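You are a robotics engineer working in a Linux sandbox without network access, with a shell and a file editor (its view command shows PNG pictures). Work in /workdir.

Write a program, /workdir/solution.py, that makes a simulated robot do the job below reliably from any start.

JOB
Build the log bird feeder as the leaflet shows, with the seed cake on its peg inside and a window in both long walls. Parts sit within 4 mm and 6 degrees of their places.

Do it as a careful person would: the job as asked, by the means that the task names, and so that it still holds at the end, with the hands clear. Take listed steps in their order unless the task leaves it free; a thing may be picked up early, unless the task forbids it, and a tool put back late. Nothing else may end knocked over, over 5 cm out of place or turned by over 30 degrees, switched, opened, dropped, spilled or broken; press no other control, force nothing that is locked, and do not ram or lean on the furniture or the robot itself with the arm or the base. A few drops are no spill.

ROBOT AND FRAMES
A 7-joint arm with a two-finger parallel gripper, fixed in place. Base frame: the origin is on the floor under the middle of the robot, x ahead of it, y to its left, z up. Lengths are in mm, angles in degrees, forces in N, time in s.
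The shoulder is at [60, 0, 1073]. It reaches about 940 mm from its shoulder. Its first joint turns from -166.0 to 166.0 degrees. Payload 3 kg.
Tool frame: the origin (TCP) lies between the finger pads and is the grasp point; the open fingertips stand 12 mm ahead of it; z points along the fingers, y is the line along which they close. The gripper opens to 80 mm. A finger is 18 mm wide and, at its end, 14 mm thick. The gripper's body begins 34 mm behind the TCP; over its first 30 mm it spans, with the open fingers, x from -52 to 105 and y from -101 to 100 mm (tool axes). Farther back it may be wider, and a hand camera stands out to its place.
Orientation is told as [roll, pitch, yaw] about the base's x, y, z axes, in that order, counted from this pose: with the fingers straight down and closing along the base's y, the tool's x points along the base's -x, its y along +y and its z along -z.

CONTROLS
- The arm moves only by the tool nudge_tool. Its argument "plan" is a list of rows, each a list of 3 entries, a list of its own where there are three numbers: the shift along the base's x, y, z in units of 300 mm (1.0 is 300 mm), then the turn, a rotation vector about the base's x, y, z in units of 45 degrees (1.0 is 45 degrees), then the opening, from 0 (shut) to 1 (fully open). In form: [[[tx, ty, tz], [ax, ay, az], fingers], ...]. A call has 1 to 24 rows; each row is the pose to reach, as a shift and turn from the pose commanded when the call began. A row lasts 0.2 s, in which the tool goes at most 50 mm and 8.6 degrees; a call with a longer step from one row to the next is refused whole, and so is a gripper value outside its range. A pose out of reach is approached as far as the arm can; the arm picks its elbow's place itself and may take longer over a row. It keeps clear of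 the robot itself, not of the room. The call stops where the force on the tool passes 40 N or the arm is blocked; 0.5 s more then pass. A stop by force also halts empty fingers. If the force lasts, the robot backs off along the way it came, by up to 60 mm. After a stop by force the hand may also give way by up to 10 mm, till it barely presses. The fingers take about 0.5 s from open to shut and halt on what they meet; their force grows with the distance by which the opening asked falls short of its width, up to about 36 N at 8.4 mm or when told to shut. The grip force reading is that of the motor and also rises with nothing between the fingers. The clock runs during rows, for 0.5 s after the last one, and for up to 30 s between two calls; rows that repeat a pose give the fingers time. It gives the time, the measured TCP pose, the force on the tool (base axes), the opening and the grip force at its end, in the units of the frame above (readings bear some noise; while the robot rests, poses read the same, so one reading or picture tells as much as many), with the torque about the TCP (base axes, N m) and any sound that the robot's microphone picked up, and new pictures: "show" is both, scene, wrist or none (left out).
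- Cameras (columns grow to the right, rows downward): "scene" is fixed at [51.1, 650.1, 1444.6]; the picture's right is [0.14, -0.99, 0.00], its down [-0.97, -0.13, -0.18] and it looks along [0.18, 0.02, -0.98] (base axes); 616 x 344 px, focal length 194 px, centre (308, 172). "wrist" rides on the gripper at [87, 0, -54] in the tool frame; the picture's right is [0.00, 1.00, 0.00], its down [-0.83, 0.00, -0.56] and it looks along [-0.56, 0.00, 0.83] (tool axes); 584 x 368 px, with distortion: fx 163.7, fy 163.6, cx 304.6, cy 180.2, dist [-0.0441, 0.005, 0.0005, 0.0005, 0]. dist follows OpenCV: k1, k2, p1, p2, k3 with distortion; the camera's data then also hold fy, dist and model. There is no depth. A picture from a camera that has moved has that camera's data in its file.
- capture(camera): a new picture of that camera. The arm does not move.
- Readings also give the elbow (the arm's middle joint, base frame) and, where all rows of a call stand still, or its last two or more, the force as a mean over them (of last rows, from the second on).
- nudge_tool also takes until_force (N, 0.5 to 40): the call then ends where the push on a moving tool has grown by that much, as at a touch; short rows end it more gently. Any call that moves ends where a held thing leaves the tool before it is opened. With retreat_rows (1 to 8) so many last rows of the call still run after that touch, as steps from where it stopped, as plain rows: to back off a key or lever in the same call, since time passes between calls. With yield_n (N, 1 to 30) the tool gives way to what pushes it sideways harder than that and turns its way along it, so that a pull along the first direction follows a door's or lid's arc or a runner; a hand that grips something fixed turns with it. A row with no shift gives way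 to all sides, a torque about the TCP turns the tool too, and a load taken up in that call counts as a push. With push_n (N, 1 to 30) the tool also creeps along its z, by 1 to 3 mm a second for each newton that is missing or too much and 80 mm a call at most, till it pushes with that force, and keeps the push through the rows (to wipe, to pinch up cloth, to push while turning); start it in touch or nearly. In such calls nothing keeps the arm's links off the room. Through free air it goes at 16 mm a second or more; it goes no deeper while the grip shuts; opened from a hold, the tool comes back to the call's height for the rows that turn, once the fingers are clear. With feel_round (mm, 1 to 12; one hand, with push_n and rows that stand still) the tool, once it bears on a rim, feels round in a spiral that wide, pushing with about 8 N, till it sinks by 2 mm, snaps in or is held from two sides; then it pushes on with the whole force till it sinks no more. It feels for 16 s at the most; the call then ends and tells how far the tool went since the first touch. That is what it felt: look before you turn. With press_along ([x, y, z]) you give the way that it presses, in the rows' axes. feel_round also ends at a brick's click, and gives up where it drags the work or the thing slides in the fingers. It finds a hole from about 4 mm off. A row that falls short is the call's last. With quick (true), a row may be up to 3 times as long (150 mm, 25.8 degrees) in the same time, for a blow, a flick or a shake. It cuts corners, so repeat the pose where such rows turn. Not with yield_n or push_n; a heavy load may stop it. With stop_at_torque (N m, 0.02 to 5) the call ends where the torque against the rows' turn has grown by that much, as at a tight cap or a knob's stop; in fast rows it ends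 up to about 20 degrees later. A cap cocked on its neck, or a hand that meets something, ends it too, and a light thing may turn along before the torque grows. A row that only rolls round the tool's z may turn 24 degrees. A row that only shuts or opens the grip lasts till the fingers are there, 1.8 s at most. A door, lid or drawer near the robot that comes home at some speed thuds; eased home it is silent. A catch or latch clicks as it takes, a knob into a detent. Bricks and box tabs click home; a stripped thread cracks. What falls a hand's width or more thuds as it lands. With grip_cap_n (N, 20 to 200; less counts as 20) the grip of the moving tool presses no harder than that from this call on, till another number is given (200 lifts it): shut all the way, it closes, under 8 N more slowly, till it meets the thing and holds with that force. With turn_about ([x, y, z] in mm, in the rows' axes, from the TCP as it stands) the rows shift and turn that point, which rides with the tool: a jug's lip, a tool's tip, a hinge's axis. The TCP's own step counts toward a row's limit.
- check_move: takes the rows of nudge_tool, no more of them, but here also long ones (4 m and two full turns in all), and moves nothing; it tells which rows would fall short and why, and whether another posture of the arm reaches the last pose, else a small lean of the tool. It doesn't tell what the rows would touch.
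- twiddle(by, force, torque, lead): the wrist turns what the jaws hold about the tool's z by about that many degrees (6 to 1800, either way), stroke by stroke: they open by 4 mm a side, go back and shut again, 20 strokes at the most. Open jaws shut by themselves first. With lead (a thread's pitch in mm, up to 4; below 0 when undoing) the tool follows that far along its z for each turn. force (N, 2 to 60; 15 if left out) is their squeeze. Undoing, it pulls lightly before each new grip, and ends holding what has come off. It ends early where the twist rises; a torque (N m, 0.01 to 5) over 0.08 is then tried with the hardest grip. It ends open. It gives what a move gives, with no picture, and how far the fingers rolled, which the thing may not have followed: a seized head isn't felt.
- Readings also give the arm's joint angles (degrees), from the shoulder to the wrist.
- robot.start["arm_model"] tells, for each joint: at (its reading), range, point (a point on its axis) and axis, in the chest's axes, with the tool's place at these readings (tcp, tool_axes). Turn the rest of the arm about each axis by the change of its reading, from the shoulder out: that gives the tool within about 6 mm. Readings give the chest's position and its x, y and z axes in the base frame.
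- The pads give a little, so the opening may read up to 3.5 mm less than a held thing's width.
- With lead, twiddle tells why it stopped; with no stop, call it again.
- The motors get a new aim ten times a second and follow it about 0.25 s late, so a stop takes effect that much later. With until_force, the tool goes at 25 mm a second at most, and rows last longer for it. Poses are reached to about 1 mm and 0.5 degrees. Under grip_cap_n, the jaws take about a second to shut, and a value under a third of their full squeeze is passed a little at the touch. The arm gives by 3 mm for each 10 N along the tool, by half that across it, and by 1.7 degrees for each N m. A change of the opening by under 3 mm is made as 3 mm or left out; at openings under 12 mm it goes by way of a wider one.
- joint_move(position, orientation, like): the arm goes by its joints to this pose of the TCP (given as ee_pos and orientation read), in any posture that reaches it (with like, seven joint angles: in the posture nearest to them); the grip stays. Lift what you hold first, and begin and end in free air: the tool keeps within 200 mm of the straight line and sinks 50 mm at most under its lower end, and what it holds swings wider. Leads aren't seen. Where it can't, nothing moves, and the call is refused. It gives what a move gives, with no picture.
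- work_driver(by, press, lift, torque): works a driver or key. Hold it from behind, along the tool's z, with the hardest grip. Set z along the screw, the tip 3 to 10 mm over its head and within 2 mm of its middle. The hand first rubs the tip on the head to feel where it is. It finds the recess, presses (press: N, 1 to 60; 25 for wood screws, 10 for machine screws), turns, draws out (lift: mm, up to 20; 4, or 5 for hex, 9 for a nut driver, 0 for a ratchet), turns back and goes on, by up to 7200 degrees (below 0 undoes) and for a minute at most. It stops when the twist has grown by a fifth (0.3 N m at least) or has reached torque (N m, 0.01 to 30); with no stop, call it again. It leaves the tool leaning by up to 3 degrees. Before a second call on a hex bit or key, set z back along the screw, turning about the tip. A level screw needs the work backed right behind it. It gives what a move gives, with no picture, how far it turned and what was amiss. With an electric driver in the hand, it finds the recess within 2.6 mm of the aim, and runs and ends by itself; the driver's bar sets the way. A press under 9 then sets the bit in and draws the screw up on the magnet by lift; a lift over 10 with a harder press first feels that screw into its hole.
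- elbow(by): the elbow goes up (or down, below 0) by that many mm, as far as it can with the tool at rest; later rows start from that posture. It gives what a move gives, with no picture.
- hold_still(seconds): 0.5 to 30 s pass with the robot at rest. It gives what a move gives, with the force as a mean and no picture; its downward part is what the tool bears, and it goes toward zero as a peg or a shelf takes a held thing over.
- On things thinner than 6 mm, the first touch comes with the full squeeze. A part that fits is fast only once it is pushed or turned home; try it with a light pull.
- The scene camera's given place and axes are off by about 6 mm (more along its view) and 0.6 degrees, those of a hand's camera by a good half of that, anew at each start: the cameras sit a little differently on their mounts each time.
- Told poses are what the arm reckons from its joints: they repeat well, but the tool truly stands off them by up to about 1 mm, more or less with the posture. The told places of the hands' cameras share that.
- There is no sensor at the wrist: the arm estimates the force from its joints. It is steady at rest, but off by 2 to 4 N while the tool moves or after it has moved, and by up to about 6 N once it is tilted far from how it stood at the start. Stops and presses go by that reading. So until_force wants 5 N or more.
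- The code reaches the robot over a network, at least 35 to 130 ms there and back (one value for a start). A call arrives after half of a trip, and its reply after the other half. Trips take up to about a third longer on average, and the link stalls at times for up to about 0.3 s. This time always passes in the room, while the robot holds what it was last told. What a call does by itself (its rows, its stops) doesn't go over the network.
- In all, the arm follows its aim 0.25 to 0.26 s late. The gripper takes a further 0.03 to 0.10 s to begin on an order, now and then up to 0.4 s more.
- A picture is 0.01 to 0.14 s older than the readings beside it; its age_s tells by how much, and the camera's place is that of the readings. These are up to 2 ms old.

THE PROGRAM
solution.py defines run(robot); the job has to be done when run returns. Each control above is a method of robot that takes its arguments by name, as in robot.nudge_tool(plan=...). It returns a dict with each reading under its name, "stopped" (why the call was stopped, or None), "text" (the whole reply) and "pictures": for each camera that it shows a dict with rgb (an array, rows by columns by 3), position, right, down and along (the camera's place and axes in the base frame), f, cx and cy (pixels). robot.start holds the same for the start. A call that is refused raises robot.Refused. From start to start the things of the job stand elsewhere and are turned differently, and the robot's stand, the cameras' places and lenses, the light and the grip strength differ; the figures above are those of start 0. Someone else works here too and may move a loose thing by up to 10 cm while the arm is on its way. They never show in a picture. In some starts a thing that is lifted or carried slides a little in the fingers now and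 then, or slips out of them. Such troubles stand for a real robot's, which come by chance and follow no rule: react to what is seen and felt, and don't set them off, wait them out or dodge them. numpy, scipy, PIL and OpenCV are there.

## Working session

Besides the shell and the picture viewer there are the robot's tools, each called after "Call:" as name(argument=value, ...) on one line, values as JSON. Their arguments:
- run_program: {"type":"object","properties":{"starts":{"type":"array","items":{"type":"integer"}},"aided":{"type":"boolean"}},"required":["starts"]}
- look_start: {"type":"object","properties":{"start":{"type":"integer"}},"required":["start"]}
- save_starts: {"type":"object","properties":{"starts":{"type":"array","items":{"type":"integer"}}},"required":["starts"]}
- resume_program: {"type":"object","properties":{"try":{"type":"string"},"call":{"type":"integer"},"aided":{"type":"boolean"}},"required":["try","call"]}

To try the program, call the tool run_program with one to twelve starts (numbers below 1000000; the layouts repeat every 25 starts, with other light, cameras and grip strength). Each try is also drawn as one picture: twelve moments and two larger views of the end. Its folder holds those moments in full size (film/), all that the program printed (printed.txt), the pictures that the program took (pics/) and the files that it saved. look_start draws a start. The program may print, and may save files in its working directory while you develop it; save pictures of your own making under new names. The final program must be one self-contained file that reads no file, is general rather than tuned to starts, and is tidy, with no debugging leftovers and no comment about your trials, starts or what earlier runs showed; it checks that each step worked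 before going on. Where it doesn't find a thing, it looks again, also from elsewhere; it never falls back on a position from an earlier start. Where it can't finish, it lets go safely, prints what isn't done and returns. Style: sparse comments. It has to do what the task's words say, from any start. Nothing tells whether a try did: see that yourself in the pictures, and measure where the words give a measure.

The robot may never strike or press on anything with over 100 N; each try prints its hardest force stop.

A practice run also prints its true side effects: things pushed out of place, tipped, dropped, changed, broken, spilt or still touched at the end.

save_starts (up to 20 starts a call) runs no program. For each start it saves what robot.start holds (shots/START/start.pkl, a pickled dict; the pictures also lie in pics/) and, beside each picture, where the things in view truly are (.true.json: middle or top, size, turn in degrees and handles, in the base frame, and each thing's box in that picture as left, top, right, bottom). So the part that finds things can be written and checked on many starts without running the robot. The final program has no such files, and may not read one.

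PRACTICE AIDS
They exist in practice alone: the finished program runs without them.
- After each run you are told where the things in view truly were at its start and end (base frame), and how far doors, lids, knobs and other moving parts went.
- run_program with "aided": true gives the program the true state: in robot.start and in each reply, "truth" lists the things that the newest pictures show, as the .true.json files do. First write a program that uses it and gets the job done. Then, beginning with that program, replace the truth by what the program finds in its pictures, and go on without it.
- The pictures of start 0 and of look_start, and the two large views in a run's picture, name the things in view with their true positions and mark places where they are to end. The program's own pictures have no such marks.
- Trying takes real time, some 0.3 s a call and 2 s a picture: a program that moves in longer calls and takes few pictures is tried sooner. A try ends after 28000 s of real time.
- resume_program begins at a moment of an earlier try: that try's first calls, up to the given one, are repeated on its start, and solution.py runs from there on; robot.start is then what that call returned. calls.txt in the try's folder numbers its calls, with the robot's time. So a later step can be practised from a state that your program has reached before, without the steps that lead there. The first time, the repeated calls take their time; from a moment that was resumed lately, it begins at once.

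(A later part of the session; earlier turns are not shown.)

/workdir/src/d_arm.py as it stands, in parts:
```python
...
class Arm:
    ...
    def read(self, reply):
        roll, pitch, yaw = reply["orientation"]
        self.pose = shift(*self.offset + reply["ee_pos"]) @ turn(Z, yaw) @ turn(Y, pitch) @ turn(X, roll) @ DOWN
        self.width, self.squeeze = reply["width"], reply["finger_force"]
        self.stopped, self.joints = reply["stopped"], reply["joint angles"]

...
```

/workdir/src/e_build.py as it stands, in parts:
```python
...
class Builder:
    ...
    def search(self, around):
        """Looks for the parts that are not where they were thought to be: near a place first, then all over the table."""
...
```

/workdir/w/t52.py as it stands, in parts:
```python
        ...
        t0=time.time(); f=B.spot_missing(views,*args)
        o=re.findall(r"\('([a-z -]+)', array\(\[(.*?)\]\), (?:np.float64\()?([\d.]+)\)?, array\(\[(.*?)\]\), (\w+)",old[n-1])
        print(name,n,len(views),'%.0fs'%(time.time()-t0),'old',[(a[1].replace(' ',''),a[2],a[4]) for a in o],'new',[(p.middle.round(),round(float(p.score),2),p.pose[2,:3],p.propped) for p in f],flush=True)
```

View /tmp/a.png

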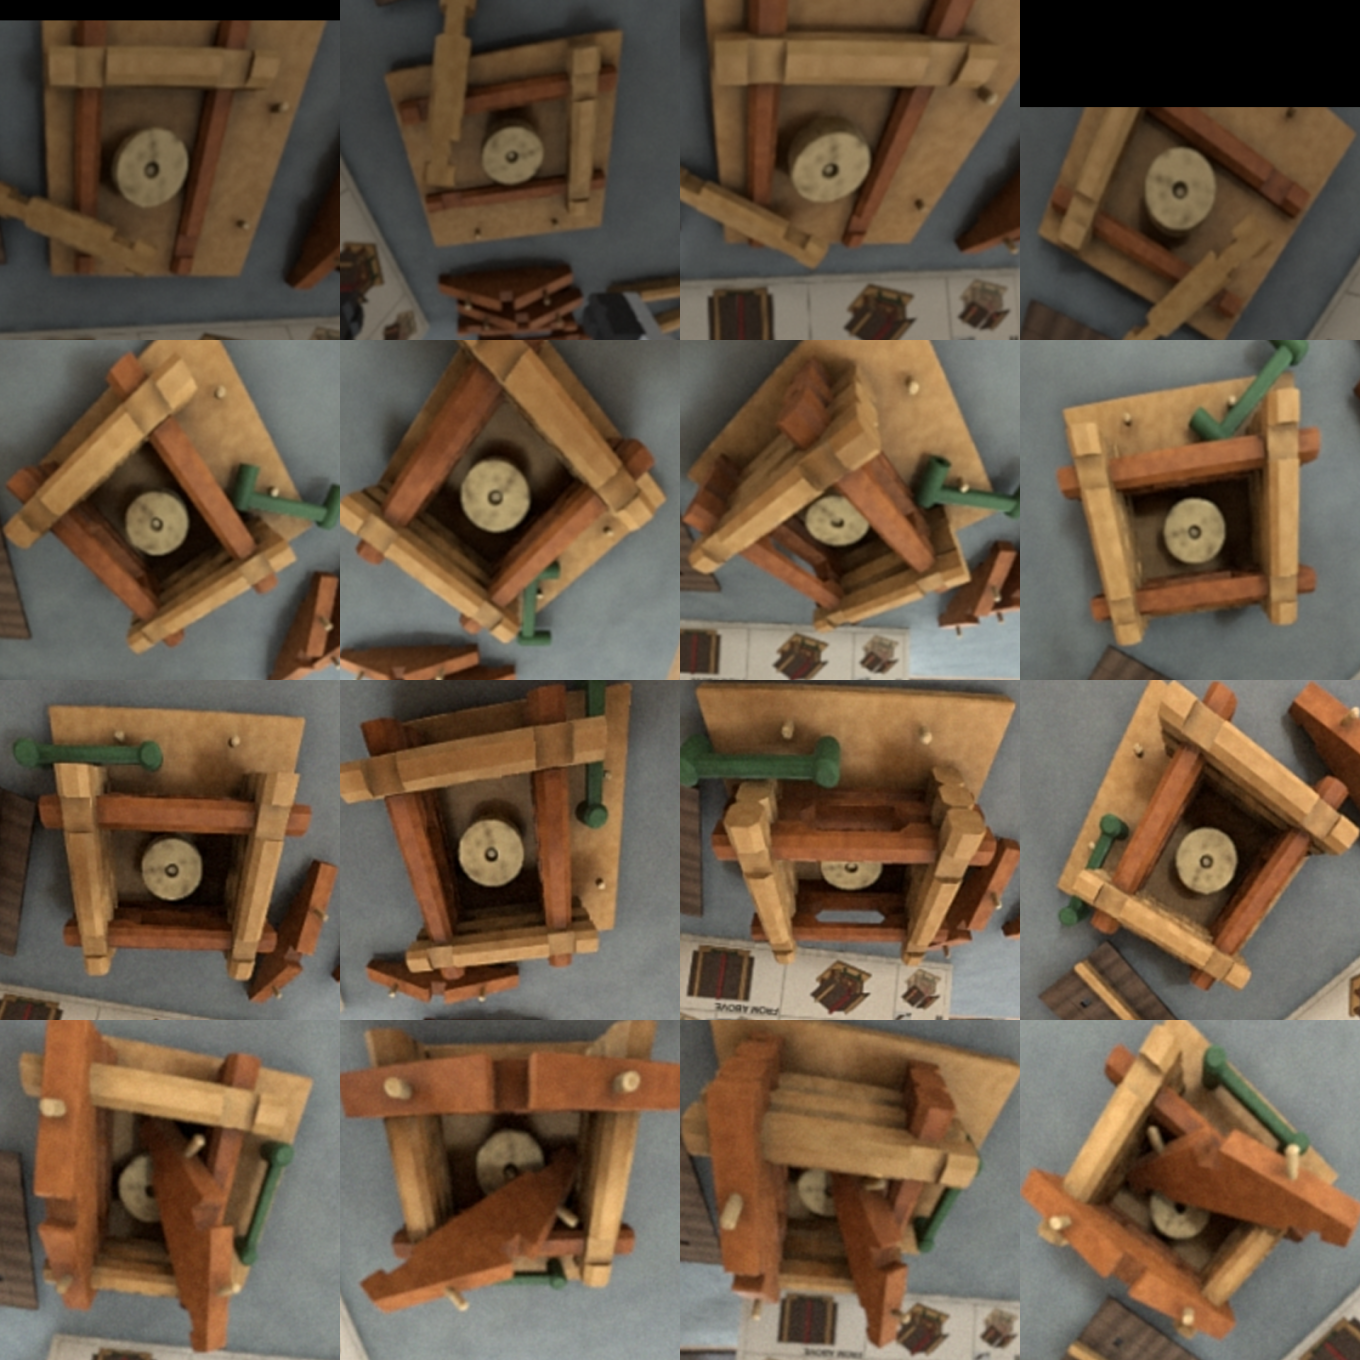

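```bash
cd /workdir; awk '/DROP/{p=1} p' runs/067_start580/log.txt | grep -v "there True\|ring\|down \[" | sed 's/array//g; s/np.float64//g' | cut -c1-210 | head -90
```

```text
  33   56   86 #### DROP short log 1 [-2. -8. -0.] 44
  35   58   89   grip 0.0 15.1
  36   59   90   SEARCH [('short log', 1)] [340.42 426.52 812.34]
  38   62   94     seat short log 0.23 [ 0.95 -2.97  4.62  0.17  1.89 -0.4 ] 7.6
  38   62   94     seat short log 0.21 [-0.93 -0.71 -0.34 -0.82  0.32  0.19] 1.3
  38   62   94    spotted 1 (260, 0.55, (0,)) []
  44   72  106     CHECK again short log 0.07 [-0.35 -0.07 -0.24  0.16 -0.03  0.1 ] 0.5
  44   72  106     CHECK again short log 0.17 [-1.26 -0.37  0.48 -1.75 -0.04 -0.09] 1.5
  44   72  120    spotted 4 (260, 0.4, (0, 25, 60, 95)) []
  58   96  148     CHECK again short log 0.07 [ 0.68 -0.89  0.42  0.17 -0.66  0.91] 2.2
  58   96  148     CHECK again short log 0.23 [-0.67 -0.66  0.85 -2.27 -0.27  0.21] 1.7
  58   96  162    spotted 7 (2000, 0.15, (0, 25)) [('short log', ([335., 431., 770.]), 0.23, ([ 0.  , -0.04,  1.  ]), True), ('short log', ([-151.,  855.,  753.]), 0.16, ([ 0., -0.,  1.]), False), ('short log',
  60  114  174     seat short log 0.17 [ 0.15 -0.89  0.77 -0.01 -0.02 -0.01] 1.2
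  60  114  174     seat short log 0.11 [ 0.17 -0.88  0.29 -0.73  0.08  0.04] 1.0
  60  114  174    spotted 1 (260, 0.55, (0,)) []
  64  120  182     CHECK again short log 0.14 [-0.71 -2.71 -1.06 -0.4  -0.35  0.26] 3.5
  64  120  183     CHECK again short log 0.14 [-0.22  0.17  0.45 -0.46  0.41 -0.28] 1.2
  64  120  189    spotted 3 (260, 0.4, (0, 25, 60, 95)) [('short log', ([342., 430., 774.]), 0.65, ([0.  , 0.69, 0.72]), True)]
  64  120  189   SEARCHED [('short log', ([342., 430., 774.]), 0.65, ([0.  , 0.69, 0.72]), True)] missing []
  64  120  189 #### LANDED [('short log', ([-56.,  -8.,  34.]), ([0.  , 0.69, 0.72]), 0.65)]
  64  120  190 pick short log [342. 430. 774.] c32.7 at [-63.   0.  27.] dir [ 0.17 -0.26 -0.95] close [ 0.04  0.97 -0.25] open 33
  69  138  203   grip 0.0 16.4
  70  140  204   BACK OFF [ 0.4  -0.89 -0.88 -2.56  0.67  0.94] 32.9
  71  141  205   SEARCH [] [343.04 429.57 774.22]
  73  146  209   there False short log 0.62 [-0.  0. -0.  0. -0. -0.]
  73  146  209    spotted 1 (260, 0.55, (0,)) []
  73  146  209   SEARCHED [] missing []
  73  146  209   PICK FAILED 79.9
  73  146  211 pick short log [343. 430. 774.] c35.7 at [-63.   0.  26.] dir [ 0.   -0.37 -0.93] close [ 0.    0.93 -0.37] open 53
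  75  151  215   there False short log 0.62 [-0.  0. -0.  0. -0. -0.]
  75  151  215   BACK OFF [  0.05  22.85 -50.75  -0.03  -0.09   0.05] 52.9
  76  152  216   SEARCH [('short log', 1)] [343.04 429.57 774.22]
  78  156  219     seat short log 0.24 [ 1.03 -2.07  7.39  0.43  0.08 -0.02] 7.9
  78  156  219     seat short log 0.15 [-0.92  0.47 -0.45 -0.03  0.03  0.21] 1.3
  78  156  219    spotted 1 (260, 0.55, (0,)) []
  84  164  230     CHECK again short log 0.07 [-0.45  0.16  0.08  0.14 -0.1   0.1 ] 0.6
  84  164  230     CHECK again short log 0.12 [-0.8   0.24 -0.63  0.05  0.61  0.35] 1.7
  84  164  254    spotted 4 (260, 0.4, (0, 25, 60, 95)) []
  98  192  277     CHECK again short log 0.12 [ 0.39 -2.25  5.67  0.24  0.02 -0.35] 6.3
  98  192  278     CHECK again short log 0.14 [ 0.05  0.22 -0.22 -0.18  1.    0.06] 1.6
  98  192  300    spotted 7 (2000, 0.15, (0, 25)) [('short log', ([-155.,  855.,  753.]), 0.17, ([0., 0., 1.]), False), ('short log', ([-263.,  966.,  753.]), 0.17, ([-0.,  0.,  1.]), False)]
 100  208  310     seat short log 0.00 [ 0.  0. -0.  0. -0. -0.] 0.0
 100  208  310     seat short log 0.00 [-0.  0.  0.  0. -0. -0.] 0.0
 100  208  311    spotted 1 (260, 0.55, (0,)) []
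 104  215  323     CHECK again short log 0.00 [ 0.  0. -0.  0. -0. -0.] 0.0
 104  215  324     CHECK again short log 0.00 [-0.  0.  0.  0. -0. -0.] 0.0
 104  215  336    spotted 3 (260, 0.4, (0, 25, 60, 95)) []
 106  225  344     seat short log 0.00 [ 0.  0. -0.  0. -0. -0.] 0.0
 106  225  344     seat short log 0.00 [-0.  0.  0.  0. -0. -0.] 0.0
 106  225  346    spotted 1 (260, 0.55, (0,)) []
 110  232  354     CHECK again short log 0.00 [ 0.  0. -0.  0. -0. -0.] 0.0
 110  232  354     CHECK again short log 0.00 [-0.  0.  0.  0. -0. -0.] 0.0
 110  232  365    spotted 3 (260, 0.4, (0, 25, 60, 95)) []
 110  232  365   SEARCHED [] missing [('short log', 1)]
 110  232  365   PICK FAILED 79.9
 110  232  366 pick short log [109. 429. 753.] c1.3 at [ 0.  0. 20.] dir [ 0.  0. -1.] close [0. 1. 0.] open 40
 115  252  382   grip 17.3 20.9
 119  257  391   held 0.59 [ 0.01 -0.43  0.4  -0.16  0.32  0.07] w 17.3
 120  258  393 STOP stopped in row 2: the force on the tool passed its limit at 40 N (the readings are from after the stop); the commanded pose is now the measured one [334.0, 430.4, 806.1] [0.6, 0.2, 0.1] 17.3
 121  258  394   held 0.44 [-0.44 -0.17  0.07 -0.04  1.82 -0.14] w 17.3
 121  258  394   house True [0.65] [-0.12  0.6  -0.36 -0.    0.    0.11]
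 121  258  394   slot [ 0.  0. -0. -0. -0.  0.]
 123  260  398 STOP stopped in row 2: the force on the tool passed its limit at 44 N (the readings are from after the stop); the commanded pose is now the measured one [334.3, 431.0, 799.9] [-0.1, -2.5, 4.8] 17
 123  260  398   insert from [ 0.29 -1.76 24.15 -0.99  0.13 -0.05]
 128  273  422   INSERT FAILED 24.5
 131  275  426   held 0.55 [-1.75  0.06  1.7  -0.2   7.74  0.08] w 17.5
 131  275  426   SLID short log 0.55 [-1.75  0.06  1.7  -0.2   7.74  0.08]
 133  277  431   held 0.61 [ 0.1   0.08 -0.04  0.12 -0.13  0.01] w 17.5
 135  278  434   held 0.62 [-0.08 -0.02 -0.04  0.01  0.11  0.03] w 17.5
 135  278  434   house True [0.38] [-0.47 -0.2   0.37  0.   -0.    0.11]
 135  278  434   slot [0. 0. 0. 0. 0. 0.]
 137  280  437   insert from [0.01 0.05 8.28 0.17 0.16 0.13]
 138  282  439   inserted -0.1
 142  286  444   house True [0.55] [ 0.29  0.09 -0.12 -0.    0.   -0.07]
 142  286  444   slot [ 0.  0.  0. -0.  0.  0.]
 142  286  444     seat short log 0.55 [-0.77 -0.23  0.22 -0.07  0.12  0.1 ] 0.9
 142  286  444   seated 0.55 [-0.77 -0.23 -0.   -0.   -0.    0.1 ]
 144  290  447   straighten [8.6, 51.1, 51.8, 106.5, -40.6, 47.1, -74.2] [56.2, 13.7, 1.8, 101.3, -0.3, 65.0, -95.2]
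 144  290  448 pick short log [ 73. 562. 753.] c1.3 at [ 0.  0. 20.] dir [ 0.  0. -1.] close [ 0. -1.  0.] open 40
 149  300  458   grip 17.3 21.3
 153  305  466   held 0.58 [-0.05  0.48  0.54 -0.25 -0.23 -0.04] w 17.3
 155  306  470   held 0.56 [ 1.65 -0.03  0.28  0.12 -7.11 -0.35] w 17.6
 155  306  470   SLID short log 0.56 [ 1.65 -0.03  0.28  0.12 -7.11 -0.35]
 158  311  477   straighten [47.5, 21.5, 8.6, 134.0, 9.6, 26.5, -106.5] [56.4, -6.3, 0.9, 126.9, 0.3, 59.1, -96.1]
 160  313  483   held 0.57 [ 0.05 -0.06 -0.17 -0.1  -0.06  0.03] w 17.5
 162  314  486   held 0.57 [ 1.37 -0.06  0.79 -0.09 -6.2   0.26] w 17.5
 165  319  494   straighten [46.9, 22.2, 8.3, 132.5, 21.8, 29.8, -118.1] [58.4, -5.9, -1.0, 126.5, 0.1, 59.5, -96.0]
 167  321  501   held 0.55 [-0.07 -0.02 -0.13  0.09 -0.02  0.02] w 17.5
 169  322  505   held 0.49 [ 0.62 -0.16  1.03 -0.19 -3.31 -0.08] w 17.6
 169  322  505   house True [0.51] [ 0.37 -0.31  0.24 -0.    0.    0.05]
```

```bash
cd /workdir; awk '/DROP/{p=1} p' runs/067_start583/log.txt | grep -v "there True\|ring\|down \[" | sed 's/array//g; s/np.float64//g' | cut -c1-210 | head -80
```

```text
 148  228  348 #### DROP short log 3 [  0. -13.   0.] 44
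 150  231  351   grip 0.0 26.3
 151  232  351   SEARCH [('short log', 1)] [388.25 331.09 836.69]
 153  233  353     seat short log 0.39 [ 2.48 -0.37  6.25  0.04  1.91 -0.3 ] 9.2
 153  233  354    spotted 1 (260, 0.55, (0,)) []
 159  242  369     CHECK again short log 0.27 [ 1.83 -0.49  7.28 -0.28 -0.06 -0.33] 7.7
 159  242  388    spotted 4 (260, 0.4, (0, 25, 60, 95)) []
 173  270  418     CHECK again short log 0.27 [ 1.83  0.18  4.76 -0.02  2.05 -0.07] 7.7
 173  270  439    spotted 7 (2000, 0.15, (0, 25)) [('short log', ([399., 342., 798.]), 0.27, ([-0.04, -0.  ,  1.  ]), True)]
 175  287  452     seat short log 0.16 [-0.09  0.07  4.22  0.07  0.66 -0.42] 5.1
 175  287  452    spotted 1 (260, 0.55, (0,)) []
 179  294  463     CHECK again short log 0.18 [-0.3   0.1   4.88  0.12  0.97 -0.28] 6.1
 179  294  473    spotted 3 (260, 0.4, (0, 25, 60, 95)) []
 179  294  473   SEARCHED [] missing [('short log', 1)]
 179  294  473 #### LANDED []
 179  294  474 pick short log [202. 524. 752.] c33.8 at [ 0.  0. 26.] dir [ 0.   -0.37 -0.93] close [ 0.    0.93 -0.37] open 37
 184  312  489   grip 17.8 34.9
 187  317  495 STOP stopped in row 13: the held thing left the tool; the commanded pose is now the measured one [397.1, 341.1, 857.4] [-0.5, -1.7, 0.8] 0.0
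 187  317  495 SOUND thud
 187  317  495   TRAVEL FAILED [479.26  45.28 851.57   1.16   0.1    0.2 ] [479.79  45.38 857.59   1.12  -0.3    0.3 ] [-85.4, -16.6, 133.7, 140.7, 25.2, 29.8, -19.2] []
 188  318  496   SEARCH [('short log', 2)] [397.09 341.68 843.18]
 190  319  498     seat short log 0.36 [ 2.1  -0.21  6.42  0.05  2.   -0.26] 9.3
 190  319  499    spotted 1 (260, 0.55, (0,)) [('short log', ([378., 384., 752.]), 0.56, ([-0.,  0.,  1.]), False)]
 196  328  510     CHECK again short log 0.21 [ 0.23 -0.29  5.75 -0.09  1.65 -0.29] 7.8
 196  328  520    spotted 4 (260, 0.4, (0, 25, 60, 95)) []
 210  352  556     CHECK again short log 0.24 [ 1.16 -0.34  4.59 -0.43  2.62 -0.33] 8.1
 210  352  567    spotted 7 (2000, 0.15, (0, 25)) [('short log', ([399., 342., 798.]), 0.24, ([-0.05, -0.01,  1.  ]), True), ('short log', ([ -9., 766., 749.]), (0.15), ([-0.,  1.,  0.]), False)]
 212  366  580     seat short log 0.17 [-0.01 -0.08  4.34  0.11  0.75 -0.39] 5.3
 212  366  580    spotted 1 (260, 0.55, (0,)) []
 216  373  590     CHECK again short log 0.19 [-0.24 -0.03  4.98  0.04  1.44 -0.2 ] 6.7
 216  373  596    spotted 3 (260, 0.4, (0, 25, 60, 95)) []
 218  384  607     seat short log 0.00 [ 0. -0. -0. -0. -0. -0.] 0.0
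 218  384  608    spotted 1 (260, 0.55, (0,)) []
 222  392  622     CHECK again short log 0.00 [ 0. -0. -0. -0. -0. -0.] 0.0
 222  392  631    spotted 3 (260, 0.4, (0, 25, 60, 95)) []
 222  392  631   SEARCHED [('short log', ([378., 384., 752.]), 0.56, ([-0.,  0.,  1.]), False)] missing [('short log', 1)]
 222  392  632 pick short log [378. 384. 752.] c32.2 at [63.  0. 26.] dir [ 0.   -0.26 -0.97] close [ 0.    0.97 -0.26] open 33
 227  409  650   grip 17.4 34.9
 228  411  653   SET ASIDE
 229  411  655   held 0.67 [-0.27  1.11  0.67  3.28  1.11 -0.36] w 16.9
 231  414  662   held 0.72 [-0.07  0.52 -0.4   1.33 -0.36  0.11] w 16.9
 236  420  672 pick short log [197. 572. 752.] c1.3 at [ 0.  0. 20.] dir [ 0.  0. -1.] close [0. 1. 0.] open 40
 238  422  675   there False short log 0.61 [0. 0. 0. 0. 0. 0.]
 241  426  680   grip 17.2 35.2
 244  430  689   held 0.52 [-0.43  0.2   0.35  0.43  0.17  0.1 ] w 17.2
 246  432  696   held 0.36 [-0.42 -0.04  0.26  0.13  0.32  0.04] w 17.2
 246  432  696   house True [0.43] [ 1.22  0.26 -0.28  0.   -0.   -0.54]
 246  432  696   slot [-0.15 -0.02  0.01  0.    0.   -0.24]
 247  434  701 STOP stopped in row 1: the force on the tool passed its limit at 40 N (the readings are from after the stop); the commanded pose is now the measured one [399.5, 341.8, 825.2] [-1.6, -1.7, 2.6] 17
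 248  435  705 STOP stopped in row 3: the force on the tool passed its limit at 48 N (the readings are from after the stop); the commanded pose is now the measured one [401.0, 341.9, 824.7] [-4.5, -1.8, 6.9] 17
 248  435  705   insert from [ 3.41  0.17 24.9   0.36 -0.31  0.17]
 253  448  737   INSERT FAILED 24.8
 256  449  743   held 0.42 [-0.2   0.02  5.45  0.1   0.42  0.1 ] w 17.4
 256  449  743   house True [0.45] [ 0.17  0.03  0.38  0.    0.   -0.05]
 256  449  743   slot [-0.07 -0.07  0.01  0.    0.   -0.24]
 257  451  747 STOP stopped in row 1: the force on the tool passed its limit at 45 N (the readings are from after the stop); the commanded pose is now the measured one [399.9, 340.1, 824.7] [-3.9, -0.9, 9.4] 17
 258  452  751 STOP stopped in row 4: the force on the tool passed its limit at 53 N (the readings are from after the stop); the commanded pose is now the measured one [401.3, 341.3, 824.6] [-5.4, -0.3, 10.5] 1
 258  452  751   insert from [ 2.73 -0.09 30.23  0.16  0.01 -0.09]
 263  465  790   INSERT FAILED 30.2
 265  467  795 STOP stopped in row 1: the force on the tool passed its limit at 43 N (the readings are from after the stop); the commanded pose is now the measured one [402.9, 340.4, 824.7] [-3.4, -0.9, 10.1] 1
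 266  467  797   held 0.40 [-0.08  0.11  0.12  0.08  0.18 -0.01] w 17.4
 266  467  797   house True [0.44] [ 0.27  0.15 -0.02  0.   -0.   -0.02]
 266  467  797   slot [ 0.03 -0.09  0.01  0.    0.   -0.24]
 268  469  801 STOP stopped in row 2: the force on the tool passed its limit at 44 N (the readings are from after the stop); the commanded pose is now the measured one [403.5, 341.3, 821.7] [-1.7, -0.3, 2.7] 17
 268  469  801   insert from [ 4.03 -1.89 26.97 -0.16 -0.1  -0.09]
 273  482  832   INSERT FAILED 25.3
 276  490  848   straighten [-96.7, -17.2, 144.6, 140.6, 23.4, 27.5, -182.2] [-91.1, 15.2, 138.1, 131.9, -10.9, 60.4, -156.8]
 278  492  853   held 0.62 [-0.09 -0.18  4.96 -0.28 -0.04 -0.21] w 17.4
 280  493  857   held 0.64 [ 0.15 -0.06  0.27 -0.18 -0.45  0.02] w 17.4
 280  493  857   house True [0.3, 0.3] [ 0.05  0.39  0.48 -0.   -0.   -0.02]
 280  493  857   slot [ 0.09 -0.08  0.01  0.    0.   -0.25]
 281  495  862 STOP stopped in row 1: the force on the tool passed its limit at 40 N (the readings are from after the stop); the commanded pose is now the measured one [400.4, 340.9, 818.6] [-3.7, -4.2, 6.7] 17
 282  497  866   insert from [-3.68 -0.12 19.23 -0.02  0.61 -0.05]
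 287  510  899   INSERT FAILED 16.5
 290  511  905   held 0.30 [79.65 -0.35  1.34 -0.15  1.26  0.2 ] w 17.2
 290  511  905   SLID short log 0.30 [79.65 -0.35  1.34 -0.15  1.26  0.2 ]
 290  511  905   NOT FIRM 0.30 [-79.49   0.73   4.91]
 290  511  905   SET ASIDE
 291  511  907   held 0.42 [-2.61 -0.03 -7.07 -0.19  8.94 -0.12] w 17.2
 291  511  907   SLID short log 0.42 [-2.61 -0.03 -7.07 -0.19  8.94 -0.12]
```

```bash
cd /workdir; awk '/DROP/{p=1} p' runs/067_start575/log.txt | grep -v "ring\|down \[\|seat short\|CHECK again" | sed 's/array//g; s/np.float64//g' | cut -c1-190 | head -70; echo; awk '/DROP/{p=1} p' runs/067_start575/log.txt | grep "pick \|DRAG" | cut -c1-150 | tail -40
```

```text
  55   84  144 #### DROP short log 1 [34. 53.  0.] 44
  57   87  146   grip 0.0 18.7
  58   88  147   SEARCH [('short log', 1)] [472.65 476.18 811.12]
  60   90  152    spotted 1 (260, 0.55, (0,)) []
  66   99  170    spotted 4 (260, 0.4, (0, 25, 60, 95)) [('short log', ([487., 485., 774.]), 0.56, ([ 0.35,  0.94, -0.06]), True)]
  66   99  170   SEARCHED [('short log', ([487., 485., 774.]), 0.56, ([ 0.35,  0.94, -0.06]), True)] missing []
  66   99  170 #### LANDED [('short log', ([-40.,  57.,  34.]), ([ 0.35,  0.94, -0.06]), 0.56)]
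  66   99  171 pick short log [487. 485. 774.] c74.8 at [18.  7. 12.] dir [-0.71 -0.71 -0.  ] close [ 0.  0. -1.] open 46
  68  111  180   there True short log 0.70 [ 0.13  1.49 -0.02  3.37  0.17  0.6 ]
  71  115  185   grip 23.3 26.6
  72  116  187   SET ASIDE
  73  116  188   held 0.67 [ 0.04 -0.04 -0.03  0.26  0.13 -0.53] w 23.3
  74  118  190 STOP stopped in row 5: the held thing left the tool; the commanded pose is now the measured one [505.6, 454.4, 882.0] [0.4, 0.9, -0.8] 0.0
  74  118  190   TRAVEL FAILED [563.95  25.27 864.66  79.24 -45.37   0.12] [635.82  45.47 882.17  77.13  11.3    5.4 ] [35.2, 33.4, 14.4, 99.4, -20.4, 58.2, -61.9] []
  75  119  191   SEARCH [('short log', 1)] [510.27 443.16 866.08]
  77  122  195    spotted 1 (260, 0.55, (0,)) []
  83  131  216    spotted 4 (260, 0.4, (0, 25, 60, 95)) [('short log', ([480., 555., 765.]), 0.71, ([-0.22,  0.96, -0.16]), True)]
  83  131  216   SEARCHED [('short log', ([480., 555., 765.]), 0.71, ([-0.22,  0.96, -0.16]), True)] missing []
  83  131  217 pick short log [126. 502. 752.] c3.2 at [18.  0. 21.] dir [ 0.17  0.   -0.98] close [0. 1. 0.] open 40
  85  144  227   there True short log 0.62 [-0.01 -0.19  0.   -0.   -0.   -0.02]
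  88  149  232   grip 17.4 26.6
  92  155  243   held 0.44 [-0.21  0.23  0.54  0.11  0.03 -0.24] w 17.4
  94  156  247   held 0.26 [-1.15 -0.3   3.42 -0.06  5.02 -0.37] w 17.4
  94  156  247   SLID short log 0.26 [-1.15 -0.3   3.42 -0.06  5.02 -0.37]
  96  160  253   held 0.48 [-0.22  0.26 -1.11 -0.09  1.19  0.26] w 17.4
  98  161  257   held 0.20 [ 0.  0.  0. -0. -0.  0.] w 17.4
  98  161  257   SLID short log 0.20 [ 0.  0.  0. -0. -0.  0.]
  98  161  257   NOT FIRM 0.20 [17.42 -0.09 19.91]
  98  161  257   NOT FIRM 0.20 [17.42 -0.09 19.91]
  98  161  257   SET ASIDE
  99  161  261   held 0.21 [ 0.  0.  0. -0. -0.  0.] w 17.4
  99  161  261   SLID short log 0.21 [ 0.  0.  0. -0. -0.  0.]
 101  167  271   held 0.17 [ 0.  0.  0. -0. -0.  0.] w 17.4
 101  167  271   SLID short log 0.17 [ 0.  0.  0. -0. -0.  0.]
 105  176  282   there True short log 0.71 [-0.31  0.02  0.    0.   -0.   -0.01]
 105  176  283 pick short log [520. 224. 752.] c3.2 at [18.  0. 21.] dir [ 0.17  0.   -0.98] close [0. 1. 0.] open 40
 107  178  285   there True short log 0.67 [ 0.19 -0.12  0.    0.   -0.   -0.04]
 110  182  288   grip 17.4 27.3
 113  187  295   held 0.45 [ 0.57  0.26 -0.77  0.16 -2.17  0.15] w 17.2
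 115  188  298   held 0.26 [-1.38 -0.27  3.59  0.21  5.37 -0.49] w 17.4
 115  188  298   SLID short log 0.26 [-1.38 -0.27  3.59  0.21  5.37 -0.49]
 117  191  303   held 0.48 [-0.24  0.33 -1.22  0.17  1.62  0.33] w 17.4
 119  192  308   held 0.20 [0. 0. 0. 0. 0. 0.] w 17.4
 119  192  308   SLID short log 0.20 [0. 0. 0. 0. 0. 0.]
 119  192  308   NOT FIRM 0.20 [17.63 -0.12 20.74]
 119  192  308   NOT FIRM 0.20 [17.63 -0.12 20.74]
 119  192  308   SET ASIDE
 120  192  314   held 0.12 [0. 0. 0. 0. 0. 0.] w 17.4
 120  192  314   SLID short log 0.12 [0. 0. 0. 0. 0. 0.]
 122  198  324   held 0.23 [0. 0. 0. 0. 0. 0.] w 17.4
 122  198  324   SLID short log 0.23 [0. 0. 0. 0. 0. 0.]
 126  208  334   there True short log 0.74 [-0.51 -0.66  0.    0.   -0.   -0.07]
 126  208  334 pick short log [521. 224. 752.] c3.2 at [18.  0. 21.] dir [ 0.17  0.   -0.98] close [0. 1. 0.] open 40
 128  210  337   there True short log 0.70 [-0.21  0.03  0.   -0.   -0.   -0.02]
 131  214  341   grip 17.2 26.6
 134  219  350   held 0.43 [-0.03  0.25  0.09  0.29 -0.01  0.03] w 17.2
 136  220  354   held 0.28 [-1.19 -0.33  3.25  0.11  4.58 -0.28] w 17.4
 136  220  354   SLID short log 0.28 [-1.19 -0.33  3.25  0.11  4.58 -0.28]
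 138  223  359   held 0.51 [-0.21  0.32 -1.23  0.11  1.38  0.19] w 17.4
 140  224  365   held 0.25 [36.75 -1.09  3.74  0.05  1.22 -1.12] w 17.4
 140  224  365   SLID short log 0.25 [36.75 -1.09  3.74  0.05  1.22 -1.12]
 143  232  378   held 0.28 [-3.87  0.88 -5.29  0.46  7.04  0.67] w 17.4
 143  232  378   SLID short log 0.28 [-3.87  0.88 -5.29  0.46  7.04  0.67]
 145  235  385   held 0.31 [-0.65  0.45 -0.06  0.38  0.49  0.47] w 17.4
 145  235  385   SLID short log 0.31 [-0.65  0.45 -0.06  0.38  0.49  0.47]
 147  237  394   held 0.14 [ 0. -0.  0. -0.  0. -0.] w 17.4
 147  237  394   SLID short log 0.14 [ 0. -0.  0. -0.  0. -0.]
 147  237  394   NOT FIRM 0.14 [-17.9    0.01  20.05]
 147  237  394   NOT FIRM 0.14 [-17.9    0.01  20.05]
 147  237  394   SET ASIDE

  66   99  171 pick short log [487. 485. 774.] c74.8 at [18.  7. 12.] dir [-0.71 -0.71 -0.  ] close [ 0.  0. -1.] open 46
  83  131  217 pick short log [126. 502. 752.] c3.2 at [18.  0. 21.] dir [ 0.17  0.   -0.98] close [0. 1. 0.] open 40
 105  176  283 pick short log [520. 224. 752.] c3.2 at [18.  0. 21.] dir [ 0.17  0.   -0.98] close [0. 1. 0.] open 40
 126  208  334 pick short log [521. 224. 752.] c3.2 at [18.  0. 21.] dir [ 0.17  0.   -0.98] close [0. 1. 0.] open 40
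 166  267  466 pick short log [484. 251. 752.] c3.2 at [18.  0. 21.] dir [ 0.17  0.   -0.98] close [0. 1. 0.] open 40
 188  310  534 pick short log [521. 224. 752.] c3.2 at [18.  0. 21.] dir [ 0.17  0.   -0.98] close [0. 1. 0.] open 40
 224  366  664 pick short log [254. 456. 752.] c3.2 at [18.  0. 21.] dir [ 0.17  0.   -0.98] close [0. 1. 0.] open 40
 245  406  744 pick short log [521. 224. 752.] c3.2 at [18.  0. 21.] dir [ 0.17  0.   -0.98] close [0. 1. 0.] open 40
 266  436  808 pick short log [521. 224. 752.] c3.2 at [18.  0. 21.] dir [ 0.17  0.   -0.98] close [0. 1. 0.] open 40
 287  469  875 pick short log [521. 224. 752.] c3.2 at [18.  0. 21.] dir [ 0.17  0.   -0.98] close [0. 1. 0.] open 40
 308  500  938 pick short log [521. 224. 752.] c3.2 at [18.  0. 21.] dir [ 0.17  0.   -0.98] close [0. 1. 0.] open 40
 336  544 1028 pick short log [521. 236. 752.] c3.2 at [18.  0. 21.] dir [ 0.17  0.   -0.98] close [0. 1. 0.] open 40
 357  575 1089 pick short log [520. 224. 752.] c3.2 at [18.  0. 21.] dir [ 0.17  0.   -0.98] close [0. 1. 0.] open 40
 393  629 1210 pick short log [256. 475. 752.] c3.2 at [18.  0. 21.] dir [ 0.17  0.   -0.98] close [0. 1. 0.] open 40
 424  687 1318 pick short log [520. 223. 752.] c2.6 at [18.  0. 20.] dir [ 0.  0. -1.] close [0. 1. 0.] open 40
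 444  716 1375 pick short log [520. 224. 752.] c2.6 at [18.  0. 20.] dir [ 0.  0. -1.] close [0. 1. 0.] open 40
 476  764 1472 pick short log [521. 223. 752.] c2.6 at [18.  0. 20.] dir [ 0.  0. -1.] close [0. 1. 0.] open 40
 508  813 1575 pick short log [521. 222. 752.] c2.6 at [18.  0. 20.] dir [ 0.  0. -1.] close [0. 1. 0.] open 40
```

```bash
cd /workdir; python3 - <<'E'
import glob,re,pickle,sys,types
import numpy as np
n=0;ev=[]
for f in sorted(glob.glob('runs/0[3-6]*_start*/log.txt')):
    t=open(f).read()
    if '####' in t: continue
    m=re.search(r'floor \[ *([-\d.]+) +([-\d.]+)',t)
    if not m: continue
    n+=1; c=np.array([float(m[1]),float(m[2])])
    for m in re.finditer(r"SEARCH \[\('([a-z -]+)', \d\)\] \[ *([-\d.]+) +([-\d.]+) +([-\d.]+)",t):
        d=np.hypot(float(m[2])-c[0],float(m[3])-c[1]); z=float(m[4])
        if z>775: ev.append((f[5:17],m[1],round(d),round(z),'ok' if 'Traceback' not in t else 'FAIL'))
print(n,'tries',len(ev),'air losses')
for e in ev: print(e) if e[2]<170 else None
E
```

```text
168 tries 108 air losses
('031_start152', 'cake', 16, 801, 'ok')
('031_start153', 'cake', 15, 801, 'ok')
('031_start169', 'notch-up log', 111, 831, 'ok')
('031_start171', 'short log', 114, 805, 'ok')
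('034_start201', 'notch-up log', 140, 795, 'ok')
('034_start203', 'notch-up log', 58, 841, 'ok')
('034_start210', 'cake', 118, 800, 'ok')
('034_start224', 'notch-up log', 30, 843, 'ok')
('041_start308', 'notch-up log', 66, 844, 'ok')
('049_start463', 'cake', 15, 825, 'ok')
('049_start468', 'cake', 15, 826, 'ok')
('050_start508', 'short log', 95, 869, 'ok')
('050_start514', 'cake', 123, 826, 'ok')
('050_start523', 'notch-up log', 143, 892, 'ok')
('051_start517', 'notch-up log', 144, 901, 'ok')
('051_start518', 'notch-up log', 147, 912, 'ok')
('054_start526', 'notch-up log', 77, 891, 'ok')
('055_start547', 'short log', 113, 831, 'ok')
('056_start550', 'notch-up log', 85, 855, 'ok')
('056_start564', 'cake', 155, 781, 'FAIL')
('056_start564', 'roof half', 64, 855, 'FAIL')
('060_start575', 'notch-up log', 107, 892, 'ok')
```

```bash
cd /workdir; ls; cat dev.txt; cat mk.sh; wc -l src/*
```

```text
__pycache__
bak
dev.txt
mk.sh
pics
resume.txt
runs
shots
solution.py
src
start0
w
skip=060 exp=exp_over.py drops=2
#!/bin/bash
cd /workdir; if [ "$1" = final ]; then cat src/[a-y]_*.py > solution.py; else cat src/[a-y]_*.py w/dev.py > solution.py; fi; python3 -m py_compile solution.py && wc -l solution.py
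   232 src/a_shapes.py
   640 src/b_vision.py
   390 src/c_plan.py
   111 src/d_arm.py
   628 src/e_build.py
  2001 total
```

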